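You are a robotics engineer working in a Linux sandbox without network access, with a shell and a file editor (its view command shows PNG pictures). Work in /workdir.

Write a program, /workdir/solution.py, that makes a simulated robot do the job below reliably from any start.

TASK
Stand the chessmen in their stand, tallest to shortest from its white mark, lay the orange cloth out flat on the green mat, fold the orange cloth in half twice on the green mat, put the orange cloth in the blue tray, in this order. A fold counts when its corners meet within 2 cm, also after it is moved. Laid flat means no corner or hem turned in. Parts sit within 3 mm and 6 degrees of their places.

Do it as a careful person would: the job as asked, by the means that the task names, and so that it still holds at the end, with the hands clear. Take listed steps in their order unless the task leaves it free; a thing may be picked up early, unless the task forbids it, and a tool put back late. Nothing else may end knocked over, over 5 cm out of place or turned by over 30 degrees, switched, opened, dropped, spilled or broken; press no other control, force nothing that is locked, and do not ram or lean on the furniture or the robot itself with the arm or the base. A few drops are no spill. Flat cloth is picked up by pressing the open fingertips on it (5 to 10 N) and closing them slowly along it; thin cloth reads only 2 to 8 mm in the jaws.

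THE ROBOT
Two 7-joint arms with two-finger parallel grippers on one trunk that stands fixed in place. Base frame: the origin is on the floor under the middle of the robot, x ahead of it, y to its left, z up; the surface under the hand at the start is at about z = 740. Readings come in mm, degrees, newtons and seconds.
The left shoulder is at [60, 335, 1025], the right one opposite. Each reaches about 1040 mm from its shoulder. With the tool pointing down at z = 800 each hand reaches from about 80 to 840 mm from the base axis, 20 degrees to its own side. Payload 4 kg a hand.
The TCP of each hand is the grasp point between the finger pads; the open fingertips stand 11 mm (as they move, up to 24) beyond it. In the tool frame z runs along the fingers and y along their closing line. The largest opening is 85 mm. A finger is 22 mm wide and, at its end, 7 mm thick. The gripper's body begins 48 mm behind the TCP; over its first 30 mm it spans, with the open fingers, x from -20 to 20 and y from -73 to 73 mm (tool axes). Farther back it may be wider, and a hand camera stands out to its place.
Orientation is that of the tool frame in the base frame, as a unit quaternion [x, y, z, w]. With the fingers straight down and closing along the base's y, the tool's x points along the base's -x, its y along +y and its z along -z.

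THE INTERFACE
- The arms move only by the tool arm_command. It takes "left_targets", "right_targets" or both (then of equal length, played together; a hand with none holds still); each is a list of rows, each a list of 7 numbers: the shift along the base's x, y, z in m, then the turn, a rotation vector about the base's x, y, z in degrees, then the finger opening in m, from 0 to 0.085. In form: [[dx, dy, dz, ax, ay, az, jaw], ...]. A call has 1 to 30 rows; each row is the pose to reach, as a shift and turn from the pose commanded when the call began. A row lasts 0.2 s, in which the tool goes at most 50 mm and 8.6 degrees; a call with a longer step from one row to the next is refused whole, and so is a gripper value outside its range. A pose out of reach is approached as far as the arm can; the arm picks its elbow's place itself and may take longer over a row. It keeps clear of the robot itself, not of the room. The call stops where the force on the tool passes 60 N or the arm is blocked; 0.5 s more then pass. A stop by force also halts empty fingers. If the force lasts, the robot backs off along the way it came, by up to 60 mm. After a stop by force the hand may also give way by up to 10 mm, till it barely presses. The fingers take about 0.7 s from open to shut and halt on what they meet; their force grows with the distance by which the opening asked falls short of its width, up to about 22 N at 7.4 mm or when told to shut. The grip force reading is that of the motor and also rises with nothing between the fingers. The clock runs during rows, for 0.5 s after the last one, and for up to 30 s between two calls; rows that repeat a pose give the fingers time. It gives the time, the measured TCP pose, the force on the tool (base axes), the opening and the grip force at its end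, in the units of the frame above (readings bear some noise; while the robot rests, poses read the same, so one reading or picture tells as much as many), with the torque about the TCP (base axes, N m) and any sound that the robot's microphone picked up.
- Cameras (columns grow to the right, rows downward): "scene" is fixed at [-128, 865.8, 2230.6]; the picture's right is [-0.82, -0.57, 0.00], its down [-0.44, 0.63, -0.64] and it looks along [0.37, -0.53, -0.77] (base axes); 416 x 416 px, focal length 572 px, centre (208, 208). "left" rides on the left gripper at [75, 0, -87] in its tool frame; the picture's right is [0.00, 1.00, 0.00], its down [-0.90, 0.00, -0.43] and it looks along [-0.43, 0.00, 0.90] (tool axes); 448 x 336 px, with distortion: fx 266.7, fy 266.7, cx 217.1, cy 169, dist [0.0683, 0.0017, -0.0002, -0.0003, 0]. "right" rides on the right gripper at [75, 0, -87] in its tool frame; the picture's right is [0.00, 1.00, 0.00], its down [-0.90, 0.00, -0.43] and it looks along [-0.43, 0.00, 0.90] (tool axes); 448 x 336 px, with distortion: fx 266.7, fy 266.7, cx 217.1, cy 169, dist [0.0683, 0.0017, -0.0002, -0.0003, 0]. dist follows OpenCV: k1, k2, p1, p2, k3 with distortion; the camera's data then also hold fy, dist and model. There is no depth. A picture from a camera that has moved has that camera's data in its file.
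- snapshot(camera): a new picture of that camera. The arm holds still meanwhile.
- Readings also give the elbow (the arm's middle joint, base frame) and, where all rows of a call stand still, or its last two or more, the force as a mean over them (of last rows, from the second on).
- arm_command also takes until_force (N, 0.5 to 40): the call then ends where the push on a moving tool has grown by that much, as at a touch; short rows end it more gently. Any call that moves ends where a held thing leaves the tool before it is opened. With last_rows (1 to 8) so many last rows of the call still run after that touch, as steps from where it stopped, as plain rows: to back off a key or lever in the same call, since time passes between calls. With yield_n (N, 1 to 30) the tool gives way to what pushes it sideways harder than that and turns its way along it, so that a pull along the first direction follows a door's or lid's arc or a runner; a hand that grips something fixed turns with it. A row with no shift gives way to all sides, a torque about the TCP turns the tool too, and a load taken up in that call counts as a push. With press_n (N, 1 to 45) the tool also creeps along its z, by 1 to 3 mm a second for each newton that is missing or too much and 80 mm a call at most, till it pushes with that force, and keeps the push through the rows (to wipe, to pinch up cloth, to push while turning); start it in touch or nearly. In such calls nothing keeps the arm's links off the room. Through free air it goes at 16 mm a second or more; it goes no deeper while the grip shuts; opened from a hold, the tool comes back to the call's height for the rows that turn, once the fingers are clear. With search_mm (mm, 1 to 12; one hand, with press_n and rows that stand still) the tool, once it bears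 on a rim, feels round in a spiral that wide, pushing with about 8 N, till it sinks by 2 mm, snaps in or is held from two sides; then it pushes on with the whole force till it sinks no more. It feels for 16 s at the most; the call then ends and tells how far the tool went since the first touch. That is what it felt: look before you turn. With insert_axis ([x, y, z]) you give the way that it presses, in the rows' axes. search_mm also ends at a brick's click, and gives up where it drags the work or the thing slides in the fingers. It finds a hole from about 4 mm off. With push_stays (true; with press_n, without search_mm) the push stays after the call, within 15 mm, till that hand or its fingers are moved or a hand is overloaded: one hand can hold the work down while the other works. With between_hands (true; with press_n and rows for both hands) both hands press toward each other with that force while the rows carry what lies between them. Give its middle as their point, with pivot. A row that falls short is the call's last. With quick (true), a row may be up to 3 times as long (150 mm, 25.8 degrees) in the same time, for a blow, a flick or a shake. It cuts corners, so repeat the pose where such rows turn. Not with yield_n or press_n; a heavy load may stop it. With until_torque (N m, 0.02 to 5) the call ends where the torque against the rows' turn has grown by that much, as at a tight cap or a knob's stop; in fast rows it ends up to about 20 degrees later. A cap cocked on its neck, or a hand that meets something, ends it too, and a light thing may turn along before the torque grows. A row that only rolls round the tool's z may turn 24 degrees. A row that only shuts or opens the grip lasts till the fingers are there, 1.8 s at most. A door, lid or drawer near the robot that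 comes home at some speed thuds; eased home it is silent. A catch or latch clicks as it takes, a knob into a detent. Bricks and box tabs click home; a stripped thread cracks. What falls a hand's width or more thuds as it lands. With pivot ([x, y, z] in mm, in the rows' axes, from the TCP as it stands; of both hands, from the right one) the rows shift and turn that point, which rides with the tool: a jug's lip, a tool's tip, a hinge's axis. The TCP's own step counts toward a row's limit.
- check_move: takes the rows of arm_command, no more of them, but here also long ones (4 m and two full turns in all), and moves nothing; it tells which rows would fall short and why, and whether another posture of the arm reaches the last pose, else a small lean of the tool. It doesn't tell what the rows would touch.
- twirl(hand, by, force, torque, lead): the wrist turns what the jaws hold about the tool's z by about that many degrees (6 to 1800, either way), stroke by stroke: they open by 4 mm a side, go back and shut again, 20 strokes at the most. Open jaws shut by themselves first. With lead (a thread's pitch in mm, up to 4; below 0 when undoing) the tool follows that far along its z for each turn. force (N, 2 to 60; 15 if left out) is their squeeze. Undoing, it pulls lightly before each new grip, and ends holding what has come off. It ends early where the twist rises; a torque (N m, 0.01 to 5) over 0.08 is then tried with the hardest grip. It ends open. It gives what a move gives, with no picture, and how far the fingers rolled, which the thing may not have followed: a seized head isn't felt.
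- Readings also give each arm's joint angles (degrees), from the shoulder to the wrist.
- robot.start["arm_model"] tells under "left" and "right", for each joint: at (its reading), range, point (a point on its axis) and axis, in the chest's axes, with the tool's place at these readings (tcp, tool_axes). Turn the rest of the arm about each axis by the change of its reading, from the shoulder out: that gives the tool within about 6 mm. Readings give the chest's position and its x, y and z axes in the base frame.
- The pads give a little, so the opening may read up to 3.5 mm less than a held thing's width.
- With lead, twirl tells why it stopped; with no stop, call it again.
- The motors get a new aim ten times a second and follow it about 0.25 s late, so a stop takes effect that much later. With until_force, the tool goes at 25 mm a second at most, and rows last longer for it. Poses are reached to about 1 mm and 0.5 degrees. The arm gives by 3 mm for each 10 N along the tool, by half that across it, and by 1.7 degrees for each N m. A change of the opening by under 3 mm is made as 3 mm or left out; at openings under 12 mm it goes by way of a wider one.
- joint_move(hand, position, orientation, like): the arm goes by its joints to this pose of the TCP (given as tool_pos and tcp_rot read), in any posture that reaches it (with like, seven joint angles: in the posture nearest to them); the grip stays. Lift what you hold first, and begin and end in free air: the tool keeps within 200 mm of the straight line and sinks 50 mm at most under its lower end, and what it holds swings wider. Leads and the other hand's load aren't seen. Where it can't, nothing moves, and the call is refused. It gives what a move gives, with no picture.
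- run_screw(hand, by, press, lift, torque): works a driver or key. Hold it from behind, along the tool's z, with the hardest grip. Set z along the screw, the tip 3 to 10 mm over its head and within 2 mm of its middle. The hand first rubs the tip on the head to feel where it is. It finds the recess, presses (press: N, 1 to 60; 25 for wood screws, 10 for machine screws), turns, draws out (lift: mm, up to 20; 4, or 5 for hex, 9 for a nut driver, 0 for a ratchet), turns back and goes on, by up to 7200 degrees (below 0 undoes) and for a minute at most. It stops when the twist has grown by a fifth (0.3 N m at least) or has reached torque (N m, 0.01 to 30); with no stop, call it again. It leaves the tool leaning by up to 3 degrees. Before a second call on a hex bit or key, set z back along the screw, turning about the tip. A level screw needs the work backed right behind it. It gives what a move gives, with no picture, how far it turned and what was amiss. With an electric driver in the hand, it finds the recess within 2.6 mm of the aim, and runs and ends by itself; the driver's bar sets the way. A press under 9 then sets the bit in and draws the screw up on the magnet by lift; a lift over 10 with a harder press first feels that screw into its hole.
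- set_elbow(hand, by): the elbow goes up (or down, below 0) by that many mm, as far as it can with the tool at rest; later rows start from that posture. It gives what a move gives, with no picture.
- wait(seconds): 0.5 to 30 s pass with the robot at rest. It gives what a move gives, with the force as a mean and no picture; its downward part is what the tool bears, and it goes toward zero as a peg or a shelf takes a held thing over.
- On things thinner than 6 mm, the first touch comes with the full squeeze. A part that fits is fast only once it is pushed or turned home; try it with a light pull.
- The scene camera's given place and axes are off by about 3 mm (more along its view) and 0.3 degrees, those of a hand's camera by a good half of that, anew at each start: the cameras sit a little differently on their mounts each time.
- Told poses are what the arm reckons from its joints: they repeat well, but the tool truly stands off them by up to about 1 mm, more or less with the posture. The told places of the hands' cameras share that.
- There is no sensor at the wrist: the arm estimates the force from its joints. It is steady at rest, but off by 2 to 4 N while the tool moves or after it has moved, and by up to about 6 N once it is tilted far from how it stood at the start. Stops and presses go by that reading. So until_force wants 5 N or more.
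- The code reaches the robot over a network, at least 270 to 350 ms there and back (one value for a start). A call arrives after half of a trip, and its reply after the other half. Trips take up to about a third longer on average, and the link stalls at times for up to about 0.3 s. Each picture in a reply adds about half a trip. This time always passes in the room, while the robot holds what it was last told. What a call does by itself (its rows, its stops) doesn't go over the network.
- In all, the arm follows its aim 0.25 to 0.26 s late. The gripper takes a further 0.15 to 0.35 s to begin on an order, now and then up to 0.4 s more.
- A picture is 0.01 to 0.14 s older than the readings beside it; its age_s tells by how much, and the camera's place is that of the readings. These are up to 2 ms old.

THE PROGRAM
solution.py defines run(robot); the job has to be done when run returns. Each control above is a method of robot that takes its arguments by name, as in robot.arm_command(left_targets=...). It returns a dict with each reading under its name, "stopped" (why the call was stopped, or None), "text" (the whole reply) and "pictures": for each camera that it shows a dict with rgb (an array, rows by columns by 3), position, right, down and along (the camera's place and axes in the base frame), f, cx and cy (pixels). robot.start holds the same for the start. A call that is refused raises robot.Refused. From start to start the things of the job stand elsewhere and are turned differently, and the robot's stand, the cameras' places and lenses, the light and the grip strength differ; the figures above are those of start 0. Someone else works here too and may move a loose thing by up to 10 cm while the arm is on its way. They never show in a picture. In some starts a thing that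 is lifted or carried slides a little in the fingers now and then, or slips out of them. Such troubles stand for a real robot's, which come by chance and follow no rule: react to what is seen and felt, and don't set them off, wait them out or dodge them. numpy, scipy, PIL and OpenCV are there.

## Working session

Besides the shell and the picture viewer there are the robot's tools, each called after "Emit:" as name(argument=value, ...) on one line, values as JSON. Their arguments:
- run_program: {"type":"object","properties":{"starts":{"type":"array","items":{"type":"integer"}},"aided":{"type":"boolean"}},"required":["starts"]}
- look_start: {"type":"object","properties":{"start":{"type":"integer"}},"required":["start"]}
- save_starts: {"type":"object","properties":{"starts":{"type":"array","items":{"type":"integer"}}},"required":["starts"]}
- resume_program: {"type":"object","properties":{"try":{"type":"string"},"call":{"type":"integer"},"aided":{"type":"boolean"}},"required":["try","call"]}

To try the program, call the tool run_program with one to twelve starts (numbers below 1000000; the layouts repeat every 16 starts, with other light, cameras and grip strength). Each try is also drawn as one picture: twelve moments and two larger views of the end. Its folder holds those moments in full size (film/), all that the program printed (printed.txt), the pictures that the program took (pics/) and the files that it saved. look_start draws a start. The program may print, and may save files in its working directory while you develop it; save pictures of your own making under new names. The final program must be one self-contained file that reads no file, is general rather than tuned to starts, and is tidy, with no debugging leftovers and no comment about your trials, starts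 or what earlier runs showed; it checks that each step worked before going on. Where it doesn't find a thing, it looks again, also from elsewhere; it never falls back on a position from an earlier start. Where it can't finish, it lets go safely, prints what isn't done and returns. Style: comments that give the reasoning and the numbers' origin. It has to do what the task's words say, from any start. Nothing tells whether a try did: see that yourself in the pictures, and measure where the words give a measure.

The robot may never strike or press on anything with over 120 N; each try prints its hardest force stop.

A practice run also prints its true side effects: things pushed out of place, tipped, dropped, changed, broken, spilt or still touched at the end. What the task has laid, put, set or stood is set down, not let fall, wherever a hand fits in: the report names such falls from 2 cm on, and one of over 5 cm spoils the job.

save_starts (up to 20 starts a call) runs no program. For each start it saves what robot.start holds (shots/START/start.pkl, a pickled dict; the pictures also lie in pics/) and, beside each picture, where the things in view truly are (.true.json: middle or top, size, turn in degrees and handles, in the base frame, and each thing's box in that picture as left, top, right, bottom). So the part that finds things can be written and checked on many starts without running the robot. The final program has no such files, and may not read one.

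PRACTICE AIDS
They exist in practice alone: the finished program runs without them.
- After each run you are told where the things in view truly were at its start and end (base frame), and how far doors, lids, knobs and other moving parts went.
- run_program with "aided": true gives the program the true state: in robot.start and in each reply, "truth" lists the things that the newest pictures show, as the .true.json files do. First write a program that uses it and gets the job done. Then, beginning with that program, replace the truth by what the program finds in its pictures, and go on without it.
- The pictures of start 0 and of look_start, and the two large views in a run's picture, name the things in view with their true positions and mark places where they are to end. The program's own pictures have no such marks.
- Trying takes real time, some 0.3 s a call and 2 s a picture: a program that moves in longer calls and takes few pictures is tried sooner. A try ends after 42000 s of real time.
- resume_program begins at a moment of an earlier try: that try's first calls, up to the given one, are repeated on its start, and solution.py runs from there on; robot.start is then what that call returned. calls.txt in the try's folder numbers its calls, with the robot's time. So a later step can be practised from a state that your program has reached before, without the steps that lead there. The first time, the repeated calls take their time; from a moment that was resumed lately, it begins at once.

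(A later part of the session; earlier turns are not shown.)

```bash
cd /workdir && cat dev/parts/60_cloth_sight.py dev/parts/70_cloth_moves.py
```

```text
# ---- Seeing the cloth

CLOTH_SIDE = 295.0
HEM = 6.0                                   # from an edge to the middle of the dark stripe along it
SURE = 0.6                                  # a corner's least score: creases that cross reach about half


class Corner:
    """A corner's tip, the ways of its two hems, how surely it is a corner, and whether nothing lies under it."""

    def __init__(self, tip, hems, score, free):
        self.tip, self.hems, self.score, self.free = tip, hems, score, free
        self.inward = unit(hems[0] + hems[1])

    def inside(self, depth):
        return self.tip + self.inward * depth


class ClothMap:
    """The cloth and its hem stripe from above, in cells of 1 mm, each from the picture that sees it best."""

    def __init__(self, pictures, low, high, z=MAT_TOP + 2.0):
        self.grid = Grid(low, high, 1.0)
        points = self.grid.at(z)
        layers = [picture.sample(points, picture.rgb, picture.free) for picture in pictures]
        merits = np.array([(free > 0.99) / np.linalg.norm(points - picture.position, axis=-1)
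                           for picture, (_, free) in zip(pictures, layers)])
        self.seen = merits.max(axis=0) > 0
        rgb = np.take_along_axis(np.array([rgb for rgb, _ in layers]), merits.argmax(axis=0)[None, ..., None], 0)[0]
        rgb = cv2.GaussianBlur(rgb * self.seen[..., None], (0, 0), 0.9)
        self.rgb = rgb
        self.cloth = ndimage.binary_opening((orange(rgb) > 0.5) & self.seen, iterations=2)
        self.cloth &= largest(ndimage.binary_dilation(self.cloth, iterations=6))
        self.stripe = self.find_stripe(rgb)
        # The way the stripe runs, as a complex number of twice its angle, so that forward and back agree.
        slope = ndimage.gaussian_filter(self.stripe, 1.0, (1, 0)) + 1j * ndimage.gaussian_filter(self.stripe, 1.0, (0, 1))
        self.course = -ndimage.gaussian_filter(slope ** 2, 1.8) / (ndimage.gaussian_filter(abs(slope) ** 2, 1.8) + 1e-4)

    def find_stripe(self, rgb):
        """The stripe is a thin dip in green, of which cloth, mat and table have about as much. So is a crease, but
        that lies in a broad red glow, and is hardly redder than its sides. How much redder the stripe looks goes
        with the camera's sharpness."""
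        disc = cv2.getStructuringElement(cv2.MORPH_ELLIPSE, (9, 9))
        red, green_part = np.log(rgb[..., 0] + 10.0), np.log(rgb[..., 1] + 10.0)
        dip = cv2.morphologyEx(green_part, cv2.MORPH_BLACKHAT, disc)
        hue = cv2.morphologyEx(green_part - red, cv2.MORPH_CLOSE, disc)
        glow, redder = np.median(hue[self.cloth]) - hue if self.cloth.any() else hue, hue - (green_part - red)
        lines = ramp(dip, 0.06, 0.2) * (1.0 - ramp(glow, 0.05, 0.14)) * ndimage.binary_erosion(self.cloth)
        usual = np.percentile(redder[lines > 0.8], 70) if (lines > 0.8).any() else 0.0
        return lines * ramp(redder / max(usual, 0.09), 0.25, 0.55)

    def read(self, image, xy):
        """That map's values at those places; 0 off the map."""
        cells = np.round(np.moveaxis(np.asarray(xy) - self.grid.low, -1, 0))
        return ndimage.map_coordinates(np.float32(image), cells.reshape(2, -1), order=0).reshape(cells.shape[1:])

    @property
    def points(self):
        return self.grid.xy[self.cloth]

    @property
    def openness(self):
        return self.cloth.sum() / CLOTH_SIDE ** 2

    @property
    def cut_off(self):
        return (self.cloth & ~ndimage.binary_erosion(self.seen, iterations=4)).any()

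    def along_stripe(self, xy, ways):
        """How much the stripe shows at those places, or 1 mm beside them, and runs those ways."""
        doubled = (ways[..., 0] + 1j * ways[..., 1]) ** 2
        agreement = self.read(self.course.real, xy) * doubled.real + self.read(self.course.imag, xy) * doubled.imag
        return self.read(cv2.dilate(np.float32(self.stripe), np.ones((3, 3))), xy) * ramp(agreement, 0.3, 0.7)

    def corners(self):
        """Places from which the stripe runs on in two ways about square to each other, and in no other."""
        places = self.grid.xy[ndimage.binary_dilation(self.stripe > 0.4)]
        if not len(places):
            return []
        ways = np.array([toward(angle) for angle in range(0, 360, 10)])[:, None]
        rays = self.along_stripe(places[:, None, None] + ways * np.arange(5.0, 26.0, 2.0)[:, None], ways)
        arms = np.minimum(rays[..., :5].mean(axis=-1), rays[..., 5:].mean(axis=-1))
        behind = np.roll(rays[..., 1:5].mean(axis=-1), 18, axis=1)
        scores = np.array([(np.minimum(arms, np.roll(arms, -steps, 1)) - np.maximum(behind, np.roll(behind, -steps, 1)))
                           * (1.0 - 0.03 * (steps - 8.5) ** 2) for steps in range(6, 12)]).transpose(1, 0, 2)
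        best, found = scores.max(axis=(1, 2)), []
        while best.max() > 0.3:
            # The scores have a flat top: take its middle.
            near = np.linalg.norm(places - places[np.argmax(best)], axis=1) < 10.0
            index, steps, first = np.nonzero(scores[near] > 0.93 * best.max())
            vertex = places[near][index].mean(axis=0)
            hems = [unit(ways[turn % 36, 0].sum(axis=0)) for turn in (first, first + steps + 6)]
            outer = [not self.read(self.cloth, vertex + np.outer((6, 12, 18), hem) + side * across(hem) * 12.0).any()
                     for hem, side in zip(hems, (-1, 1))]
            # A hem that is folded over bends like a corner, but has its flap on one outer side.
            tip = vertex - unit(hems[0] + hems[1]) * HEM * math.sqrt(2)
            found.append(Corner(tip, hems, best.max() * (0.75, 0.5, 1.0)[sum(outer)], all(outer)))
            best[near] = 0.0
        return sorted(found, key=lambda corner: -corner.score)

    def outermost(self, inward):
        """The tip that sticks out most against that way; the map rounds it off by 2 mm."""
        depths = self.points @ inward
        return self.points[depths < depths.min() + 1.5].mean(axis=0) - inward * 2.0

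    def top_corner(self, corner, within):
        """The top one's tip, of the corners that lie on each other about there.
        The stripes of lower layers can only show outside the top one's, so its stripes meet farthest in."""
        places = self.grid.xy[ndimage.binary_dilation(self.stripe > 0.4)]
        places = places[np.linalg.norm(places - corner.inside(15.0), axis=1) < within]
        ways = np.array([[[toward(heading(hem) + turn)] for turn in range(-30, 31, 6)] for hem in corner.hems])
        rays = self.along_stripe(places[:, None, None, None] + ways * np.arange(5.0, 30.0, 2.0)[:, None], ways)
        arms = np.minimum(rays[..., :6].mean(axis=-1), rays[..., 6:].mean(axis=-1)).max(axis=-1)
        met = places[arms.min(axis=-1) > SURE]
        if not len(met):
            raise LookAgain("the top layer's corner doesn't show")
        vertex = met[np.linalg.norm(met - met[np.argmax(met @ corner.inward)], axis=1) < 7.0].mean(axis=0)
        return vertex - corner.inward * HEM * math.sqrt(2)


class Outline:
    """The cloth's rim, a point to each mm with the cloth on its left, and where it is a hem rather than a fold."""
    HOLD = 22.0                             # from a corner to where a hem is held: a finger's width

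    def __init__(self, cloth):
        self.cloth = cloth
        rims, _ = cv2.findContours(np.uint8(cloth.cloth), cv2.RETR_EXTERNAL, cv2.CHAIN_APPROX_NONE)
        rim = ndimage.gaussian_filter1d(cloth.grid.place(max(rims, key=len)[:, 0, ::-1]), 2.0, axis=0, mode="wrap")
        run = np.cumsum(np.linalg.norm(rim - np.roll(rim, 1, axis=0), axis=1))
        self.points = np.column_stack([np.interp(np.arange(run[-1]), run, part, period=run[-1]) for part in rim.T])
        ways = ndimage.gaussian_filter1d(self.points, 5.0, axis=0, order=1, mode="wrap")
        self.ways = ways / (np.linalg.norm(ways, axis=1, keepdims=True) + 1e-9)
        self.inward = self.ways[:, ::-1] * (-1.0, 1.0)
        self.corners = sorted((corner for corner in cloth.corners() if corner.free and corner.score > SURE),
                              key=lambda corner: heading(corner.tip - self.points.mean(axis=0)) % 360.0)
        self.to_corner = np.min([np.full(len(ways), np.inf)] + [np.linalg.norm(self.points - corner.tip, axis=1)
                                                                for corner in self.corners], axis=0)
        inside = self.points[:, None] + self.inward[:, None] * np.arange(2.0, 2 * HEM)[:, None]
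        striped = cloth.along_stripe(inside, self.ways[:, None]).max(axis=1) > 0.3
        self.hem = ndimage.median_filter(striped | (self.to_corner < 16.0), 15, mode="wrap")

    @property
    def tips(self):
        return np.array([corner.tip for corner in self.corners])

    @property
    def sides(self):
        return np.linalg.norm(np.roll(self.tips, -1, axis=0) - self.tips, axis=1)

    def foothold(self, xy, margin):
        """The place nearest to xy that lies on the cloth, that far from its rim, or as far as it gets."""
        depth = ndimage.distance_transform_edt(self.cloth.cloth)
        inner = self.cloth.grid.xy[depth >= min(margin, depth.max())]
        return inner[np.argmin(np.linalg.norm(inner - xy, axis=1))]

    def stretches(self, shortest):
        """(first point, last point, merit) for two hands to hold one hem by, the best one of each hem."""
        straight = (np.roll(self.ways, 5, axis=0) * np.roll(self.ways, -5, axis=0)).sum(axis=1) > 0.8
        holds = np.flatnonzero(ndimage.minimum_filter1d(self.hem & straight, 27, mode="wrap"))[::2]
        if not len(holds):
            return []
        # A stripe where the inner finger will stand is that of a second layer, which would be pinched along.
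        under_finger = [self.points[holds] + self.inward[holds] * depth + self.ways[holds] * beside
                        for depth in range(16, 48, 2) for beside in (-6, 0, 6)]
        worth = (25.0 * (self.to_corner[holds] < self.HOLD + 10.0)
                 - 40.0 * ramp(self.cloth.read(self.cloth.stripe, under_finger).sum(axis=0), 1.5, 4.0))
        chords = self.points[holds][None] - self.points[holds][:, None]
        spans, runs = np.linalg.norm(chords, axis=-1) + 1e-6, (holds[None] - holds[:, None]) % len(self.hem)
        along = np.minimum((chords * self.ways[holds][None]).sum(axis=-1),
                           (chords * self.ways[holds][:, None]).sum(axis=-1)) / spans
        gaps = np.cumsum(np.tile(~self.hem, 2))
        merits = spans + worth[None] + worth[:, None] - 0.8 * (gaps[holds[:, None] + runs] - gaps[holds[:, None]])
        merits[(spans < shortest) | (spans > CLOTH_SIDE - 25.0) | (runs > 1.15 * spans) | (along < 0.8)] = -np.inf
        found = []
        while merits.max() > 0:
            first, last = np.unravel_index(np.argmax(merits), merits.shape)
            found.append((holds[first], holds[last], merits[first, last]))
            merits[chords @ unit(chords[first, last]) > 0.7 * spans] = -np.inf
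        return found


class Folded:
    """A folded cloth from above. Its frame is that of the rectangle round it, the first axis nearest to turn."""

    def __init__(self, cloth, turn):
        middle, _, angle = cv2.minAreaRect(np.float32(cloth.points))
        self.cloth, self.frame = cloth, Frame(middle, turn + wrap(angle - turn, 90.0))
        self.size = np.ptp(self.frame.within(cloth.points), axis=0)

    def corner(self, x, y):
        """The outline's corner that way (each 1 or -1)."""
        hems = [-x * toward(self.frame.turn), -y * across(toward(self.frame.turn))]
        return Corner(self.cloth.outermost(unit(sum(hems))), hems, 1.0, True)

    def edge(self, xy, inward, reach):
        """Where a line through xy enters the outline, for pads that reach so far to its sides. The map trims 2 mm."""
        depth, aside = Frame(xy, heading(inward)).within(self.cloth.points).T
        return xy + inward * (np.percentile(depth[abs(aside) < reach], 0.5) - 2.0)

    def gap(self, x, y):
        """How far the top layer's corner that way lies from the outermost of the corners under it."""
        corner = self.corner(x, y)
        return norm(self.cloth.top_corner(corner, 40.0) - corner.tip)

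    def lies_on(self, colour):
        """Whether that colour shows all round it."""
        away = ndimage.distance_transform_edt(~self.cloth.cloth)
        LOG("lies on", (colour(self.cloth.rgb[(away > 4.0) & (away < 7.0)]) > 0.3).mean())
        return (colour(self.cloth.rgb[(away > 4.0) & (away < 7.0)]) > 0.3).mean() > 0.85

    def is_plain(self, size):
        """Whether it is a full rectangle of about that size (the creases bulge by 6 mm), with no hem lying across it."""
        cloth, depth = self.cloth, ndimage.distance_transform_edt(self.cloth.cloth)
        course = cloth.course * np.exp(-2j * math.radians(self.frame.turn))
        astray = (cloth.stripe > 0.5) & ((depth > 40.0) | (depth > 14.0) & (abs(course.imag) > 0.85 * abs(course.real)))
        LOG("plain", self.size, cloth.cloth.sum() / self.size.prod(), astray.sum())
        return abs(self.size - 6.0 - size).max() < 20.0 and cloth.cloth.sum() > 0.88 * self.size.prod() and astray.sum() < 90


# ---- Handling the cloth

TRAY_SIZE, TRAY_RIM = 200.0, TABLE + 25.0


def hand_points(pose):
    """Points on a hand's gripper, wrist and camera, for the other hand to keep clear of."""
    half, tip = pose.jaw / 2, tip_length(pose.jaw)
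    rings = [(11, half + 8, tip), (20, half + 45, tip - 60), (38, 73, tip - 100), (50, 50, tip - 130), (50, 50, tip - 220)]
    points = [(x * u, y * v, z) for x, y, z in rings for u in (-1, 0, 1) for v in (-1, 0, 1)]
    points += [(x, y, z) for x in (60, 100) for y in (-35, 0, 35) for z in (-70, -130)]
    return pose.p + np.array(points) @ pose.axes.T


class ClothWork:
    """The looks and moves that the three cloth steps share."""
    PINCH_JAW = 50.0
    ANY_WAY = {turn: abs(turn) / 90.0 for turn in range(-165, 181, 15)}
    HOVER = 95.0                            # fingertips over the mat: clear of a heap and of the chessmen

    def __init__(self, station, fixed):
        self.at, self.fixed = station, fixed            # fixed: points of the stand, the chessmen and the leaflet
        self.tray, self.farthest = None, 0.0            # farthest: the largest x at which cloth has lain

    # -- Looking

    def scan(self, hand, low, high):
        """Maps that part of the table in strips, each seen from near enough for the stripe to show."""
        low, high, pictures = np.array(low), np.array(high), []
        counts = np.ceil((high - low) / (155.0, 430.0))
        xs, ys = [a + (b - a) * (np.arange(count) + 0.5) / count for a, b, count in zip(low, high, counts)]
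        now = self.at.pose(hand)
        if now.tips[2] < MAT_TOP + self.HOVER:
            self.go({hand: [in_reach(hand, now.with_tips(now.tips[:2], MAT_TOP + self.HOVER))]})
        for x in sorted(xs, key=lambda x: x * np.sign(xs.mean() - now.p[0])):
            for y in ys:
                pose = Pose((x + 10.0, y, MAT_TOP + 200.0), np.clip(0.0, *yaw_range(hand, (x, y))))
                while strain(hand, pose) > 0 and pose.p[0] > x - 90.0:       # the view reaches on between the fingers
                    pose = pose.but(by=(-10.0, 0.0, 0.0))
                self.go({hand: [in_reach(hand, pose)]}, rest=1)
                pictures.append(self.at.look(hand))
        cloth = ClothMap(pictures, low - 40.0, high + 40.0)
        MAP(self, cloth, "scan", pictures)
        if cloth.openness < 0.05:
            raise LookAgain("the cloth isn't there")
        self.farthest = max(self.farthest, cloth.points[:, 0].max())
        return cloth

    def find_cloth(self, turn):
        """Finds the cloth and the tray in wide views, and maps the cloth from close by."""
        self.at.go_home("left")
        pictures = self.at.survey("right", turn)
        self.tray = find_flat(pictures, blue, TRAY_RIM - 5.0, TRAY_SIZE) or self.tray
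        grid = Grid(*WORK_AREA, 6.0)
        found = grid.xy[largest(grid.mean(pictures, orange, MAT_TOP + 10.0) > 0.4)]
        if len(found) * grid.step ** 2 < 0.1 * CLOTH_SIDE ** 2:
            raise LookAgain("the cloth isn't in view")
        return self.scan("right", found.min(axis=0) - 15.0, found.max(axis=0) + 15.0)

    def scan_mat(self):
        """Maps the mat. The hand on its side reaches farthest over it."""
        middle = self.at.mat.middle
        hand = "left" if middle[1] > 0 else "right"
        self.at.go_home(OTHER[hand])
        cloth = self.scan(hand, middle - 205.0, middle + 205.0)
        if cloth.cut_off:
            raise LookAgain("the cloth isn't all on the mat")
        return cloth

    # -- Moving

    def go(self, ways, **options):
        stopped = self.at.follow(ways, **options)
        STATE(self, "go", *ways)
        if stopped:
            raise LookAgain(stopped)

    def carry(self, ways, **options):
        """Moves hands that hold the cloth. So light a thing can leave the fingers without a stop."""
        self.go(ways, **options)
        if not all(self.holds(hand) for hand in ways):
            raise LookAgain("the cloth isn't in the fingers")

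    def obstacles(self, other):
        points = [self.fixed, hand_points(other)]
        if self.tray is not None:
            rim = np.linspace(-0.5, 0.5, 15) * TRAY_SIZE
            points.append(self.tray.out([point for a in rim for b in rim[[0, -1]]
                                         for point in ((a, b, TRAY_RIM), (b, a, TRAY_RIM))]))
        # Beyond the cloth and the mat, the room isn't known to be free.
        limit = max(self.farthest, self.at.mat.middle[0] + MAT_SIZE) + 5.0
        points.append(np.moveaxis(np.mgrid[limit:limit + 1, -700:700:30, TABLE:TABLE + 200:30], 0, -1).reshape(-1, 3))
        return np.concatenate(points)

    def is_free(self, xy):
        """Whether the table is known to be bare around that place."""
        points = self.obstacles(self.at.home("left"))
        return self.at.mat.within(xy)[0] > -MAT_SIZE / 2 - 20.0 and np.linalg.norm(points[:, :2] - xy, axis=1).min() > 35.0

    def plan_touch(self, hand, xy, camera_way, jaw, turns, other=None, lean=(0.0, 0.0)):
        """A pose with both fingertips on that place, the camera about that way, and how awkward it is.
        turns: {degrees by which the hand may be turned from that: what that costs}."""
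        low, high = yaw_range(hand, xy)
        obstacles, plans = self.obstacles(other or self.at.pose(OTHER[hand])), [(None, math.inf)]
        obstacles = obstacles[np.linalg.norm(obstacles[:, :2] - xy, axis=1) < 260.0]
        for turn, cost in turns.items():
            yaw = low + (heading(camera_way) - 180.0 + turn - low) % 360.0
            if yaw <= high and cost < min(cost for _, cost in plans):
                pose = Pose((0, 0, 0), yaw, lean, jaw).with_tips(xy, self.at.ground(xy))
                pose = in_reach(hand, pose, toward(yaw), 35)        # so both fingers still touch
                tight = 10.0 - min(clearance(pose, obstacles), clearance(pose.but(by=UP * 60.0), obstacles))
                plans.append((pose, cost + norm(pose.lean) / 10.0 + max(strain(hand, pose), 0.0) + max(tight, 0.0)))
        return min(plans, key=lambda plan: plan[1])

    def plan_hem_hold(self, hand, place, inward, camera_way, lean, other):
        """As plan_touch, for a ridge along the hem: one finger stands 10 mm outside it, the other 40 mm inside."""
        along = across(inward) * np.sign(across(inward) @ camera_way)
        pose, cost = self.plan_touch(hand, place + inward * 15.0, along, self.PINCH_JAW, {0: 0.0}, other, -along * lean)
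        outer, inner = self.at.ground(place + np.outer((-14.0, 44.0), inward))
        return pose, cost + (1.0 if outer < inner else 6.0 if outer > inner else 0.0)     # the mat's edge is a step

    def hover(self, poses):
        ways = {}
        for hand, pose in poses.items():
            now = self.at.pose(hand)
            ways[hand] = [in_reach(hand, now.with_tips(now.tips[:2], max(now.tips[2], MAT_TOP + self.HOVER))),
                          in_reach(hand, pose.with_tips(pose.tips[:2], MAT_TOP + self.HOVER))]
        self.go(ways, rest=1)

    def press(self, poses, force):
        """Sets the fingertips on the cloth."""
        self.go({hand: [pose.but(by=UP * 2.5)] for hand, pose in poses.items()}, step=18.0)
        self.at.shift({hand: [(0, 0, 0, pose.jaw)] * 3 for hand, pose in poses.items()}, press_n=force)
        STATE(self, "press", *poses)

    def pinch(self, poses):
        """Shuts the pressed fingers step by step, which gathers a ridge of the top layer, and lifts that a little.
        The last step is long, as the jaws reopen for one under 12 mm. Quite flat cloth may not buckle the first time,
        and a single layer (1 mm) in the jaws is a mere tip, which won't bear the cloth."""
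        for _ in range(3):
            self.press(poses, 7.0)
            self.at.shift({hand: [(0, 0, 0, jaw) for jaw in (40.0, 28.0, 14.0, 0.0, 0.0, 0.0)] for hand in poses},
                          press_n=7.0)
            STATE(self, "pinch", *poses)
            self.at.shift({hand: [(0, 0, z, 0.0) for z in (3.0, 3.0, 8.0, 16.0, 28.0)] for hand in poses})
            STATE(self, "lifted", *poses)
            poses = {hand: pose for hand, pose in poses.items() if self.at.width(hand) < 1.4}
            if not poses:
                return
            LOG("MISSED", list(poses))
            self.go({hand: [pose.but(by=UP * 30.0)] for hand, pose in poses.items()}, rest=3)
        raise LookAgain("the fingers took no cloth")

    def holds(self, hand):
        return self.at.jaw[hand] == 0.0 and self.at.width(hand) > 1.0

    def rise(self, *hands):
        poses = {hand: self.at.pose(hand) for hand in hands}
        self.go({hand: [in_reach(hand, pose.with_tips(pose.tips[:2], max(pose.tips[2], MAT_TOP + self.HOVER)))]
                 for hand, pose in poses.items()})

    def slide(self, hand, place, shift=np.zeros(2)):
        """Presses the top layer down there and draws it along: the pads grip it better than what lies under it.
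        The hand turns as little as there is room for."""
        pose, cost = self.plan_touch(hand, place, toward(self.at.pose(hand).yaw + 180.0), 14.0, self.ANY_WAY)
        LOG("slide", hand, place, shift, cost)
        if cost > 15.0:
            raise LookAgain("there is no room for the hand")
        self.hover({hand: pose})
        self.press({hand: pose}, 4.0)
        count = max(math.ceil(norm(shift) / 5.0), 1)
        self.at.shift({hand: [(*shift * min(row / count, 1.0), 0.0, 14.0) for row in range(1, count + 3)]}, press_n=4.0)
        STATE(self, "drawn", hand)
        self.rise(hand)

    def steady_tray(self, cloth):
        """Holds the tray down with the left hand where the cloth touches its rim: a hem that is caught under
        so light a thing would take it along."""
        if self.tray is None or not 60.0 < abs(self.tray.within(cloth.points)).max(axis=1).min() < TRAY_SIZE / 2 + 15.0:
            return
        pose, cost = self.plan_touch("left", self.tray.middle, toward(-90.0), 14.0, self.ANY_WAY)
        LOG("steady tray", pose.lean, cost)
        if cost < 15.0:
            self.hover({"left": pose})
            self.press({"left": pose.but(by=UP * 4.0)}, 10.0)          # its floor is 4 mm thick

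    def let_go(self, way, on=45.0):
        """Opens the hands while they go on that way: the ridges fall forward and unfold, clear of the rear fingers."""
        hands = [hand for hand in HANDS if self.at.jaw[hand] == 0.0]
        self.at.shift({hand: [(*way * 20.0, 0.0, 45.0)] * 2 + [(*way * on, z, 45.0) for z in (10.0, 30.0, 60.0, 90.0)]
                       for hand in hands})
        STATE(self, "let go", *hands)

    def carrying(self, hand, xy, height, yaw, lean=(0.0, 0.0)):
        """The shut hand with its fingertips so high over the mat."""
        pose = Pose((0, 0, 0), np.clip(yaw, *yaw_range(hand, xy)), lean, 0.0)
        return in_reach(hand, pose.with_tips(xy, MAT_TOP + height))

    def put_down(self):
        """Lays on the mat what a hand still holds, and lets go."""
        for hand in HANDS:
            if self.holds(hand):
                now, xy = self.at.pose(hand), self.at.mat.out((60.0, 60.0 * SIDE[hand]))
                if now.tips[2] > MAT_TOP + 50.0:
                    self.at.move(hand, self.carrying(hand, xy, 30.0, now.yaw))
            self.at.shift({hand: [(0, 0, 0, self.PINCH_JAW)] * 3})
            self.at.go_home(hand)


class Curtain:
    """The cloth between both hands. turn is the way from the right hand to the left one; both lean outward."""

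    def __init__(self, work, lean):
        self.work, self.at, self.lean = work, work.at, lean
        self.middle, self.span, self.turn = self.measure()
        # The ridges in the fingers are to run along the line between the hands.
        self.twists = {hand: 180.0 * round((self.at.pose(hand).yaw - self.turn) / 180.0) for hand in HANDS}

    def measure(self):
        left, right = (self.at.pose(hand).tips[:2] for hand in HANDS)
        return (left + right) / 2, norm(left - right), 90.0 + wrap(heading(left - right) - 90.0)

    def ways(self, stations):
        """stations: (middle, height of the fingertips, turn)"""
        return {hand: [self.work.carrying(hand, middle + SIDE[hand] * toward(turn) * self.span / 2, height,
                                          turn + self.twists[hand], SIDE[hand] * toward(turn) * self.lean)
                       for middle, height, turn in stations] for hand in HANDS}

    def carry(self, stations, **options):
        self.work.carry(self.ways(stations), **options)

    def hang(self, middle, turn, widest):
        """Lifts the cloth clear of the mat before it goes far, and moves the hands apart till it is taut."""
        self.carry([(self.middle + (middle - self.middle) * part, height, self.turn + (turn - self.turn) * part)
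                    for part, height in ((0.0, 90.0), (0.15, 200.0), (0.6, CLOTH_SIDE), (1.0, CLOTH_SIDE))], rest=2)
        self.span = max(widest, self.span + 4.0)
        taut = self.at.follow(self.ways([(middle, CLOTH_SIDE, turn)]), step=2.5, until_force=6.0)
        STATE(self.work, "taut", *HANDS)
        self.span = self.measure()[1] - (3.0 if taut else 0.0)
```

```bash
cd /workdir && cat dev/parts/80_spread.py; cat dev/sm.py; ls runs | tail -20
```

```text
# ---- Step 2: laying the cloth out

class Spreading:
    """Opens the cloth in three lays, each of which bares what the next one holds. Drawn by a corner, it lies as a
    kite. Hung from that corner and a point beside the kite's tail, it lies doubled askew, so that a whole hem sticks
    out. Hung from that hem, it is a plain curtain."""
    INSET = 32.0                            # from a corner's tip to where both fingers just stand on the cloth
    ASKEW = {turn: abs(turn) / 15.0 for turn in (0, 15, -15, 30, -30, 45, -45)}     # from square across a corner
    EITHER_WAY = {**ASKEW, **{turn + 180: cost + 0.5 for turn, cost in ASKEW.items()}}

    def __init__(self, work):
        self.work, self.at = work, work.at

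    def plan_corner(self, corner):
        return self.work.plan_touch("right", corner.inside(self.INSET), corner.inward, self.work.PINCH_JAW,
                                    self.EITHER_WAY)

    def choose_corner(self, cloth):
        """The surest corner in reach, else a point of the rim that sticks out, else the middle (in the tray)."""
        holds, points = cloth.corners()[:6], cloth.points
        for angle in range(0, 360, 30):
            reach = (points - points.mean(axis=0)) @ toward(angle)
            tip = points[reach > reach.max() - 3.0].mean(axis=0)
            inward = heading(points[np.linalg.norm(points - tip, axis=1) < 70.0].mean(axis=0) - tip)
            holds.append(Corner(tip, [toward(inward - 45.0), toward(inward + 45.0)], 0.15 + reach.max() / 1000, False))
        holds.append(Corner(points.mean(axis=0) + (self.INSET, 0.0), [toward(135.0), toward(225.0)], 0.0, False))
        return max(holds, key=lambda hold: hold.score - self.plan_corner(hold)[1] / 15.0)

    def part_layers(self, corner):
        """A pinch takes all the corners that lie on each other. So the top one is first drawn off the others."""
        shift = -corner.inward * 55.0
        if not self.work.is_free(corner.tip + shift):
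            return corner
        self.work.slide("right", corner.inside(28.0), shift)
        return Corner(corner.tip + shift, corner.hems, corner.score, True)

    def take(self, corner):
        """Pinches a corner with the right hand, where a close look finds it."""
        work = self.work
        for _ in range(2):
            pose, cost = self.plan_corner(corner)
            if cost > 12.0:
                raise LookAgain("there is no room at the corner")
            work.hover({"right": pose})
            close = ClothMap([self.at.look("right")], corner.tip - 90.0, corner.tip + 90.0)
            MAP(work, close, "close")
            if not close.read(close.cloth, corner.inside(self.INSET) + [(0, 0), (6, 6), (-6, -6)]).any():
                raise LookAgain("the cloth isn't where it was")
            alike = [other for other in close.corners() if other.score > SURE
                     and norm(other.tip - corner.tip) < 35.0 and other.inward @ corner.inward > 0.7]
            alike.sort(key=lambda other: norm(other.tip - corner.tip))
            moved, corner = (norm(alike[0].tip - corner.tip), alike[0]) if alike else (0.0, corner)
            if moved < 15.0:
                break
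        pose, _ = self.plan_corner(corner)
        work.hover({"right": pose})
        work.pinch({"right": pose})
        return corner

    def kite(self, cloth, corner):
        """Lifts the cloth by that corner and draws it along the mat's diagonal. Gives the outline of the kite,
        which the right hand still holds."""
        work, mat = self.work, self.at.mat
        corner = self.take(corner)
        work.steady_tray(cloth)
        now = self.at.pose("right")
        yaw = -225.0 if toward(now.yaw) @ corner.inward > 0 else -45.0       # either way the cloth trails straight
        start, end = mat.out([(-130.0, 130.0), (165.0, -165.0)])
        # 400 mm is the cloth's diagonal, less what the fingers hold.
        work.carry({"right": [work.carrying("right", now.tips[:2], height, now.yaw) for height in (100, 200, 300, 400)]})
        self.at.go_home("left")
        work.carry({"right": [work.carrying("right", start, 400.0, yaw)]}, rest=3)
        work.carry({"right": [work.carrying("right", start + (end - start) * part, 360.0 - 325.0 * part, yaw)
                              for part in (0.0, 0.33, 0.66, 1.0)]}, step=30.0)
        LOG("kite")
        return Outline(work.scan("left", mat.middle - (175.0, 205.0), mat.middle + (130.0, 205.0)))

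    def open_up(self, cloth, layered):
        """The first two lays. A short kite wasn't held by a corner, but its tail is one: it gets a second go."""
        self.at.go_home("left")
        corner = self.choose_corner(cloth)
        kite = self.kite(cloth, self.part_layers(corner) if layered else corner)
        held = self.at.pose("right").tips[:2]
        if kite.corners and np.linalg.norm(kite.points - held, axis=1).max() < 290.0:
            self.at.go_home("left")
            self.work.let_go(np.zeros(2))
            kite = self.kite(kite.cloth, max(kite.corners, key=lambda corner: norm(corner.tip - held)))
        self.double(kite)

    def double(self, kite):
        """Takes the kite's hem up to 135 mm from its tail too, and lays it so that the bared hem faces the robot."""
        work, mat, held = self.work, self.at.mat, self.at.pose("right").tips[:2]
        tail, plans = np.argmax(np.linalg.norm(kite.points - held, axis=1)), []
        # A hold on the near side leaves the smaller part on top, where it shows.
        for side, cost in ((1, 0.0), (-1, 1.5)):
            shown = kite.hem[(tail + side * np.arange(135)) % len(kite.hem)].sum()
            place = kite.points[(tail + side * max(shown, 100)) % len(kite.hem)]
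            way = unit(held - place)
            pose, awkward = work.plan_touch("left", kite.foothold(place + way * self.INSET, 22.0), way, work.PINCH_JAW,
                                            self.ASKEW)
            plans.append((cost + awkward + (135 - shown) / 20.0, pose))
        cost, pose = min(plans, key=lambda plan: plan[0])
        LOG("double", [plan[0] for plan in plans])
        if cost > 20.0:
            raise LookAgain("there is no room beside the right hand")
        work.hover({"left": pose})
        work.pinch({"left": pose})
        # Turned by 25 degrees, the doubled cloth keeps off the tray and the stand. It hangs about 220 mm deep.
        lane, curtain = Frame(mat.out((55.0, -25.0)), mat.turn + 25.0), Curtain(work, 8.0)
        curtain.hang(lane.out((-190.0, 0.0)), lane.turn + 90.0, 320.0)
        curtain.carry([(lane.out((x, 0.0)), height, lane.turn + 90.0) for x, height in
                       ((-240.0, 270.0), (-235.0, 245.0), (-165.0, 180.0), (-80.0, 100.0), (-20.0, 30.0), (0.0, 8.0))],
                      step=30.0, rest=1)
        work.let_go(toward(lane.turn), 30.0)

    def plan_hem(self, outline):
        """The best hem for both hands, or None: their poses and lean, the way to lay it (1 is away from the robot),
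        and which of them are at a corner. Under 150 mm apart, the hands' cameras would meet."""
        work, best = self.work, (170.0, None)
        for first, last, merit in outline.stretches(150.0):
            for way, ends in ((1.0, (first, last)), (-1.0, (last, first))):
                line = outline.points[ends[0]] - outline.points[ends[1]]
                lean, turn = max(215.0 - norm(line), 0.0) / 3.5, abs(wrap(heading(line) - 90.0))
                if turn > 100.0:
                    continue
                poses, worth = {}, merit - turn / 6.0 + 8.0 * way
                for hand, end in zip(HANDS, ends):
                    place, inward = outline.points[end], outline.inward[end]
                    poses[hand], cost = work.plan_hem_hold(hand, place, inward, -SIDE[hand] * line, lean,
                                                           poses.get("left") or self.at.home("right"))
                    worth -= 8.0 * cost
                LOG("   hem", outline.points[list(ends)], merit, worth)
                if worth > best[0]:
                    best = (worth, (poses, lean, way, outline.to_corner[list(ends)] < outline.HOLD + 10.0))
        return best[1]

    def lay(self, poses, lean, way, at_corner):
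        """Lays the cloth with its other face up: then the pinched hem ends on top and springs open, not underneath."""
        work, mat = self.work, self.at.mat
        work.hover(poses)
        work.pinch(poses)
        curtain, full = Curtain(work, lean), CLOTH_SIDE - 2 * Outline.HOLD
        # A little to the near right of the mat's middle, the folds have more room beside the leaflet and the stand.
        lane = Frame(mat.out((-7.0, -7.0)), mat.turn + 90.0 - 90.0 * way)
        aside = (full - curtain.span) / 2 * (int(at_corner[0]) - int(at_corner[1]))
        curtain.hang(lane.out((-180.0, aside * way)), mat.turn + 90.0, min(curtain.span + 60.0, full + 3.0))
        LOG("lay", way > 0, curtain.span, at_corner)
        # 250 to 270 mm hang below the fingers. The lower hem brushes the mat first, which turns it back, not under.
        curtain.carry([(lane.out((x, aside * way)), height, mat.turn + 90.0) for x, height in
                       ((-180.0, 280.0), (-100.0, 215.0), (-6.0, 135.0), (78.0, 35.0), (100.0, 6.0))], step=30.0, rest=1)
        work.let_go(toward(lane.turn))

    def is_flat(self, outline, slack=0.0):
        """Every side has its full length and shows its stripe all along, and the mat shows all around."""
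        return (len(outline.corners) == 4 and (~outline.hem).sum() <= 3 * slack and outline.cloth.openness > 0.955 - slack / 400
                and outline.sides.min() > CLOTH_SIDE - 7.0 - slack and self.at.past_mat(outline.points).max() < -8.0)

    def smooth(self, outline):
        """Corners that were pinched stay curled up: presses them down, drawing them outward a little."""
        for hand, corners in zip(HANDS, (outline.corners[:2], outline.corners[2:])):
            self.at.go_home(OTHER[hand])
            for corner in corners:
                self.work.slide(hand, corner.inside(24.0), -corner.inward * 5.0)

    def run(self):
        """Gives the flat cloth's outline."""
        cloth, smoothed, poor_lays = None, False, 0
        for turn in range(30):
            try:
                cloth = cloth or self.work.find_cloth(turn)
                outline = Outline(cloth)
                LOG("OUTLINE", cloth.openness, outline.corners and outline.sides, (~outline.hem).sum())
                if smoothed and self.is_flat(outline):
                    return outline
                # Hem lays that leave the cloth half shut have held two layers.
                poor_lays *= cloth.openness < 0.6
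                smoothed = not smoothed and self.is_flat(outline, 10.0)
                hem = not smoothed and poor_lays < 2 and self.plan_hem(outline)
                if smoothed:
                    self.smooth(outline)
                elif hem:
                    poor_lays += 1
                    self.lay(*hem)
                else:
                    layered, poor_lays = poor_lays >= 2, 0
                    self.open_up(cloth, layered)
                cloth = self.work.scan_mat()
            except LookAgain as why:
                LOG("LOOK AGAIN", why)
                self.work.put_down()
                cloth = None
        raise GiveUp("the cloth doesn't lie flat on the mat")
import sys,re
# sm.py rundirs : the folding's key lines, short
for d in sys.argv[1:]:
    L=open(d+'/log.txt').read().split('\n'); out=[]
    k=[i for i,l in enumerate(L) if l.startswith(('FLAT','HALF'))]
    if not k: print('==',d[5:],'never flat'); continue
    for l in L[k[0]:]:
        m=re.match(r'(UP|DOWN3|DOWN|LET GO3|LET GO|PINCHED H|PINCHED C|PINCHED3|STAGE3) c(\d+) (\S+) (\S+) (.*)',l)
        if m:
            t=m.group(1); r=m.group(5); mx=re.search(r'top (\S+) max (\S+) pairs ([\d.]+)(.*)\]$',r)
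            if t in('UP','DOWN','DOWN3','STAGE3') or not mx: continue
            if t=='PINCHED H': out.append('H w%s'%m.group(3)[:3])
            elif t=='PINCHED C': out.append('C w%s'%m.group(4)[:3])
            elif t=='PINCHED3': out.append('B w%s/%s'%(m.group(3)[:3],m.group(4)[:3]))
            elif float(mx.group(2))>200:
                import numpy as np
                P=np.array(re.findall(r'-?\d+',r[:r.index(' top')]),float).reshape(4,3); P=P[np.argsort(P[:,1])]; o=[]
                for a in (P[:2],P[2:]): a=a[np.argsort(a[:,2])]; o.append('%d,%d'%tuple(a[1,:2]-a[0,:2]))
                out.append('F1 '+' '.join(o))
            else:
                import numpy as np
                P=np.array(re.findall(r'-?\d+',r[:r.index(' top')]),float).reshape(4,3); P=P[np.argsort(P[:,2])]
                out.append('\n     %s %.0f '%('F2' if t=='LET GO' else 'TRAY',float(mx.group(2)))+' '.join('%d,%d,%d'%tuple(p-[*P[0,:2],745]) for p in P))
        elif l.startswith('GAPS'): out.append('g%.0f'%(sum(map(float,re.findall(r'-?[\d.]+',l)[:4]))/4))
        elif l.startswith('bite'): out.append('t'+re.findall(r'-?[\d.]+',l)[-1].split('.')[0])
        elif l.startswith('plain'): out.append(l[6:].replace('.00',''))
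        elif re.match(r'(lies on|REFUSED|IN TRAY|FOLD FAILED|FAILED|MISSED|SYM)',l) or (l.startswith('    >') and k): out.append(l[:90])
        elif l.startswith('FLAT'): out.append('\n   ')
    print('==',d[5:],' | '.join(out))
106_start58
107_start58
108_start58
109_start58
110_start58
111_start58
112_start102
112_start103
112_start105
112_start106
112_start107
112_start109
112_start110
112_start111
112_start96
112_start97
112_start98
112_start99
114_start58
115_start58
```

```bash
cd /workdir && cut -c1-260 runs/115_start58/log.txt | head -70; cut -c1-260 runs/114_start58/log.txt | grep -E "^(UP|DOWN|LET|    >)"
```

```text
setup [612.00 -80.00] [556. -390.] -5.00 901
  go t569 r [528 -86 943] y-0 l0 F [-1.8 0.8 1.9] w85.2
  go t571 r [627 -87 944] y0 l0 F [-0.6 -0.7 1.6] w85.2
MAP 1 scan t571 open 0.50 [[[497 60] 0.99 F e0] [[498 -239] 0.99 F e3]] | [[[501 -237 747] [497 60 745] [497 61 747] [498 -235 756]] 758.00 0.53]
HALF c571 30.40 85.20 [[[501 -237 747] [497 60 745] [497 61 747] [498 -235 756]] top 758.00 max 298.03 pairs 3.61]
plan left [494. -84.3] 0.00
  go t581 l [474 -85 861] y-0 l9 F [-0.6 -0.2 -1.5] w46.4
  go t583 l [475 -84 769] y0 l8 F [-0.8 0.2 -0.7] w46.0
  press t585 l [476 -84 767] y-0 l8 F [-3.1 1.8 7.6] w46.8
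GAPS [27. 27.2 27. 27. ] [467.6 -84.1] 744.10
GAPS [16. 16. 16.2 16.2] [481. -84.7] 744.20
GAPS [16.2 16.2 15.5 15.8] [484. -84.6] 745.33
  pinch t600 l [498 -84 769] y0 l1 F [-2.4 2.5 7.1] w5.5
PINCHED H c603 1.90 85.20 [[[488 -213 747] [489 41 745] [491 43 746] [489 -211 757]] top 771.00 max 256.02 pairs 2.83]
  go t605 l [486 -84 776] y0 l22 F [0.2 -0.5 -0.6] w1.9
plan right [642. -88.] 0.00
  go t610 r [642 -88 855] y-180 l0 F [-2.4 1.5 2.8] w68.4
  go t613 r [642 -88 764] y-180 l0 F [0.2 0.3 -0.3] w68.4
  press t614 r [642 -88 762] y-180 l0 F [-1.8 -0.7 8.2] w69.1
  pinch t624 r [644 -88 770] y-180 l0 F [-0.1 -1.2 7. ] w6.5
PINCHED C c626 1.90 6.00 [[[509 -211 747] [513 43 745] [518 45 746] [511 -209 756]] top 795.00 max 256.16 pairs 5.39]
  go t628 l [492 -84 881] y-0 l8 F [-0.2 -2.3 -2. ] w1.9 r [645 -88 900] y-180 l7 F [-0.1 -1.3 0.2] w6.0
 > left hand out of reach, approached as far as the arm can: row 6 (row 6: the arm would meet the other arm; short by 18.0 mm and 0.0 degrees)
UP c628 1.90 6.00 [[[535 -121 745] [537 -48 745] [541 -47 745] [536 -124 745]] top 911.00 max 77.16 pairs 4.12]
  go t632 l [462 82 900] y0 l46 F [-0.6 0.1 -0.6] w1.9 r [615 78 899] y-180 l45 F [-2.8 0. 1. ] w5.2
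  go t636 l [460 -101 776] y0 l41 F [-0.2 2. -1.9] w1.9 r [614 -107 774] y-180 l45 F [-0.5 -0.3 2.1] w5.2
DOWN c636 1.90 5.20 [[[490 43 745] [486 42 750] [490 42 751] [487 33 745]] top 782.00 max 10.44 pairs 9.06 [[0 0 0] [-4 -1 5] [0 -1 6] [-3 -10 0]]]
LET GO c640 22.10 22.30 [[[490 43 745] [486 42 750] [489 39 751] [486 33 745]] top 759.00 max 10.77 pairs 6.71 [[0 0 0] [-4 -1 5] [-1 -4 6] [-4 -10 0]]]
  go t643 l [447 -26 937] y0 l40 F [-0.1 0.3 -0.3] w22.1 r [622 -156 943] y-180 l45 F [-2.3 0.3 0.5] w22.3
  go t657 r [594 -25 945] y0 l0 F [-2.3 0.5 0.6] w85.2
  go t659 r [494 -26 944] y0 l0 F [-0.4 0.4 0.5] w85.2
MAP 2 scan t659 open 0.26 [[[488 41] 0.99 F e2]] | [[[490 43 745] [486 42 750] [489 39 751] [486 33 745]] 759.00 0.27]
JUDGE [487. 42.] [488.1 38.8] [150.8 154.2] -7.13 [[[490 43 745] [486 42 750] [489 39 751] [486 33 745]] top 759.00 max 10.77 pairs 6.71 [[0 0 0] [-4 -1 5] [-1 -4 6] [-4 -10 0]]]
plain [150.8 154.2] 0.96 0
tray [554.5 -389.5] -5.20
plan left [482.7 -113. ] 0.00
bite left [482.7 -113. ] [-14.5 -35.5]
plan right [595.8 -126.3] 0.00
bite right [595.8 -126.3] [4.3 -45.9]
  go t671 l [478 30 950] y-7 l14 F [-1. 0.6 -1.2] w37.9 r [598 -288 950] y-187 l4 F [-1.5 -0.5 0.8] w37.6
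  go t673 l [477 -120 869] y-7 l37 F [0. -0.2 -0.5] w37.9 r [598 -139 869] y-187 l46 F [-0.7 -0.5 0. ] w37.6
  go t676 l [478 -121 780] y-7 l38 F [0.4 -0.7 -0.2] w37.9 r [597 -138 780] y-187 l46 F [-2.4 -0.3 3. ] w37.6
  go t678 l [482 -98 779] y-7 l38 F [-1.6 -0.7 -2.4] w37.9 r [601 -117 780] y-187 l46 F [-1.1 -1.3 1.4] w37.6
PINCHED3 c690 6.00 4.00 [[[491 45 745] [488 45 749] [491 45 751] [487 34 745]] top 772.00 max 11.70 pairs 11.05 [[0 0 0] [-3 0 4] [0 0 6] [-4 -11 0]]]
  go t695 l [502 -227 849] y-6 l24 F [0.4 1.5 -1.1] w4.3 r [625 -240 848] y-185 l10 F [-1.6 1. 1.2] w4.0
STAGE3 c695 4.30 4.00 [[[506 -130 745] [503 -129 749] [506 -129 751] [504 -141 745]] top 840.00 max 12.17 pairs 11.18 [[0 0 0] [-3 1 4] [0 1 6] [-2 -11 0]]]
  go t702 l [487 -413 785] y-5 l30 F [0.6 1.3 5. ] w4.3 r [605 -452 781] y-185 l20 F [-0.6 1. 2.1] w4.0
DOWN3 c702 4.30 4.00 [[[494 -299 745] [491 -297 750] [493 -297 752] [488 -313 745]] top 776.00 max 16.76 pairs 15.23 [[0 0 0] [-3 2 5] [-1 2 7] [-6 -14 0]]]
leans [-20.2 22.2] [-1.9 -20. ]
LET GO3 c707 24.40 24.00 [[[494 -299 745] [491 -297 750] [493 -297 751] [488 -313 745]] top 764.00 max 16.76 pairs 15.23 [[0 0 0] [-3 2 5] [-1 2 6] [-6 -14 0]]]
  go t710 l [484 -316 970] y-5 l29 F [-0.1 0.4 0. ] w24.4 r [604 -465 970] y-185 l20 F [-1.2 -2.1 -0.6] w24.0
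  go t723 r [610 -390 945] y-8 l0 F [0.3 0.8 2.8] w85.2
  go t725 r [508 -390 944] y-9 l0 F [-0.4 0.1 1.3] w85.2
MAP 3 scan t725 open 0.25 [[[493 -297] 0.99 F e1]] | [[[494 -299 745] [491 -297 750] [493 -297 751] [488 -313 745]] 764.00 0.26]
JUDGE [492. -297.1] [493.2 -298.6] [148.6 151.3] -5.38 [[[494 -299 745] [491 -297 750] [493 -297 751] [488 -313 745]] top 764.00 max 16.76 pairs 15.23 [[0 0 0] [-3 2 5] [-1 2 6] [-6 -14 0]]]
IN TRAY [-73.5 -64.7] [75.3 86.6] -0.18
lies on 0.99
plain [148.6 151.3] 0.97 0
```

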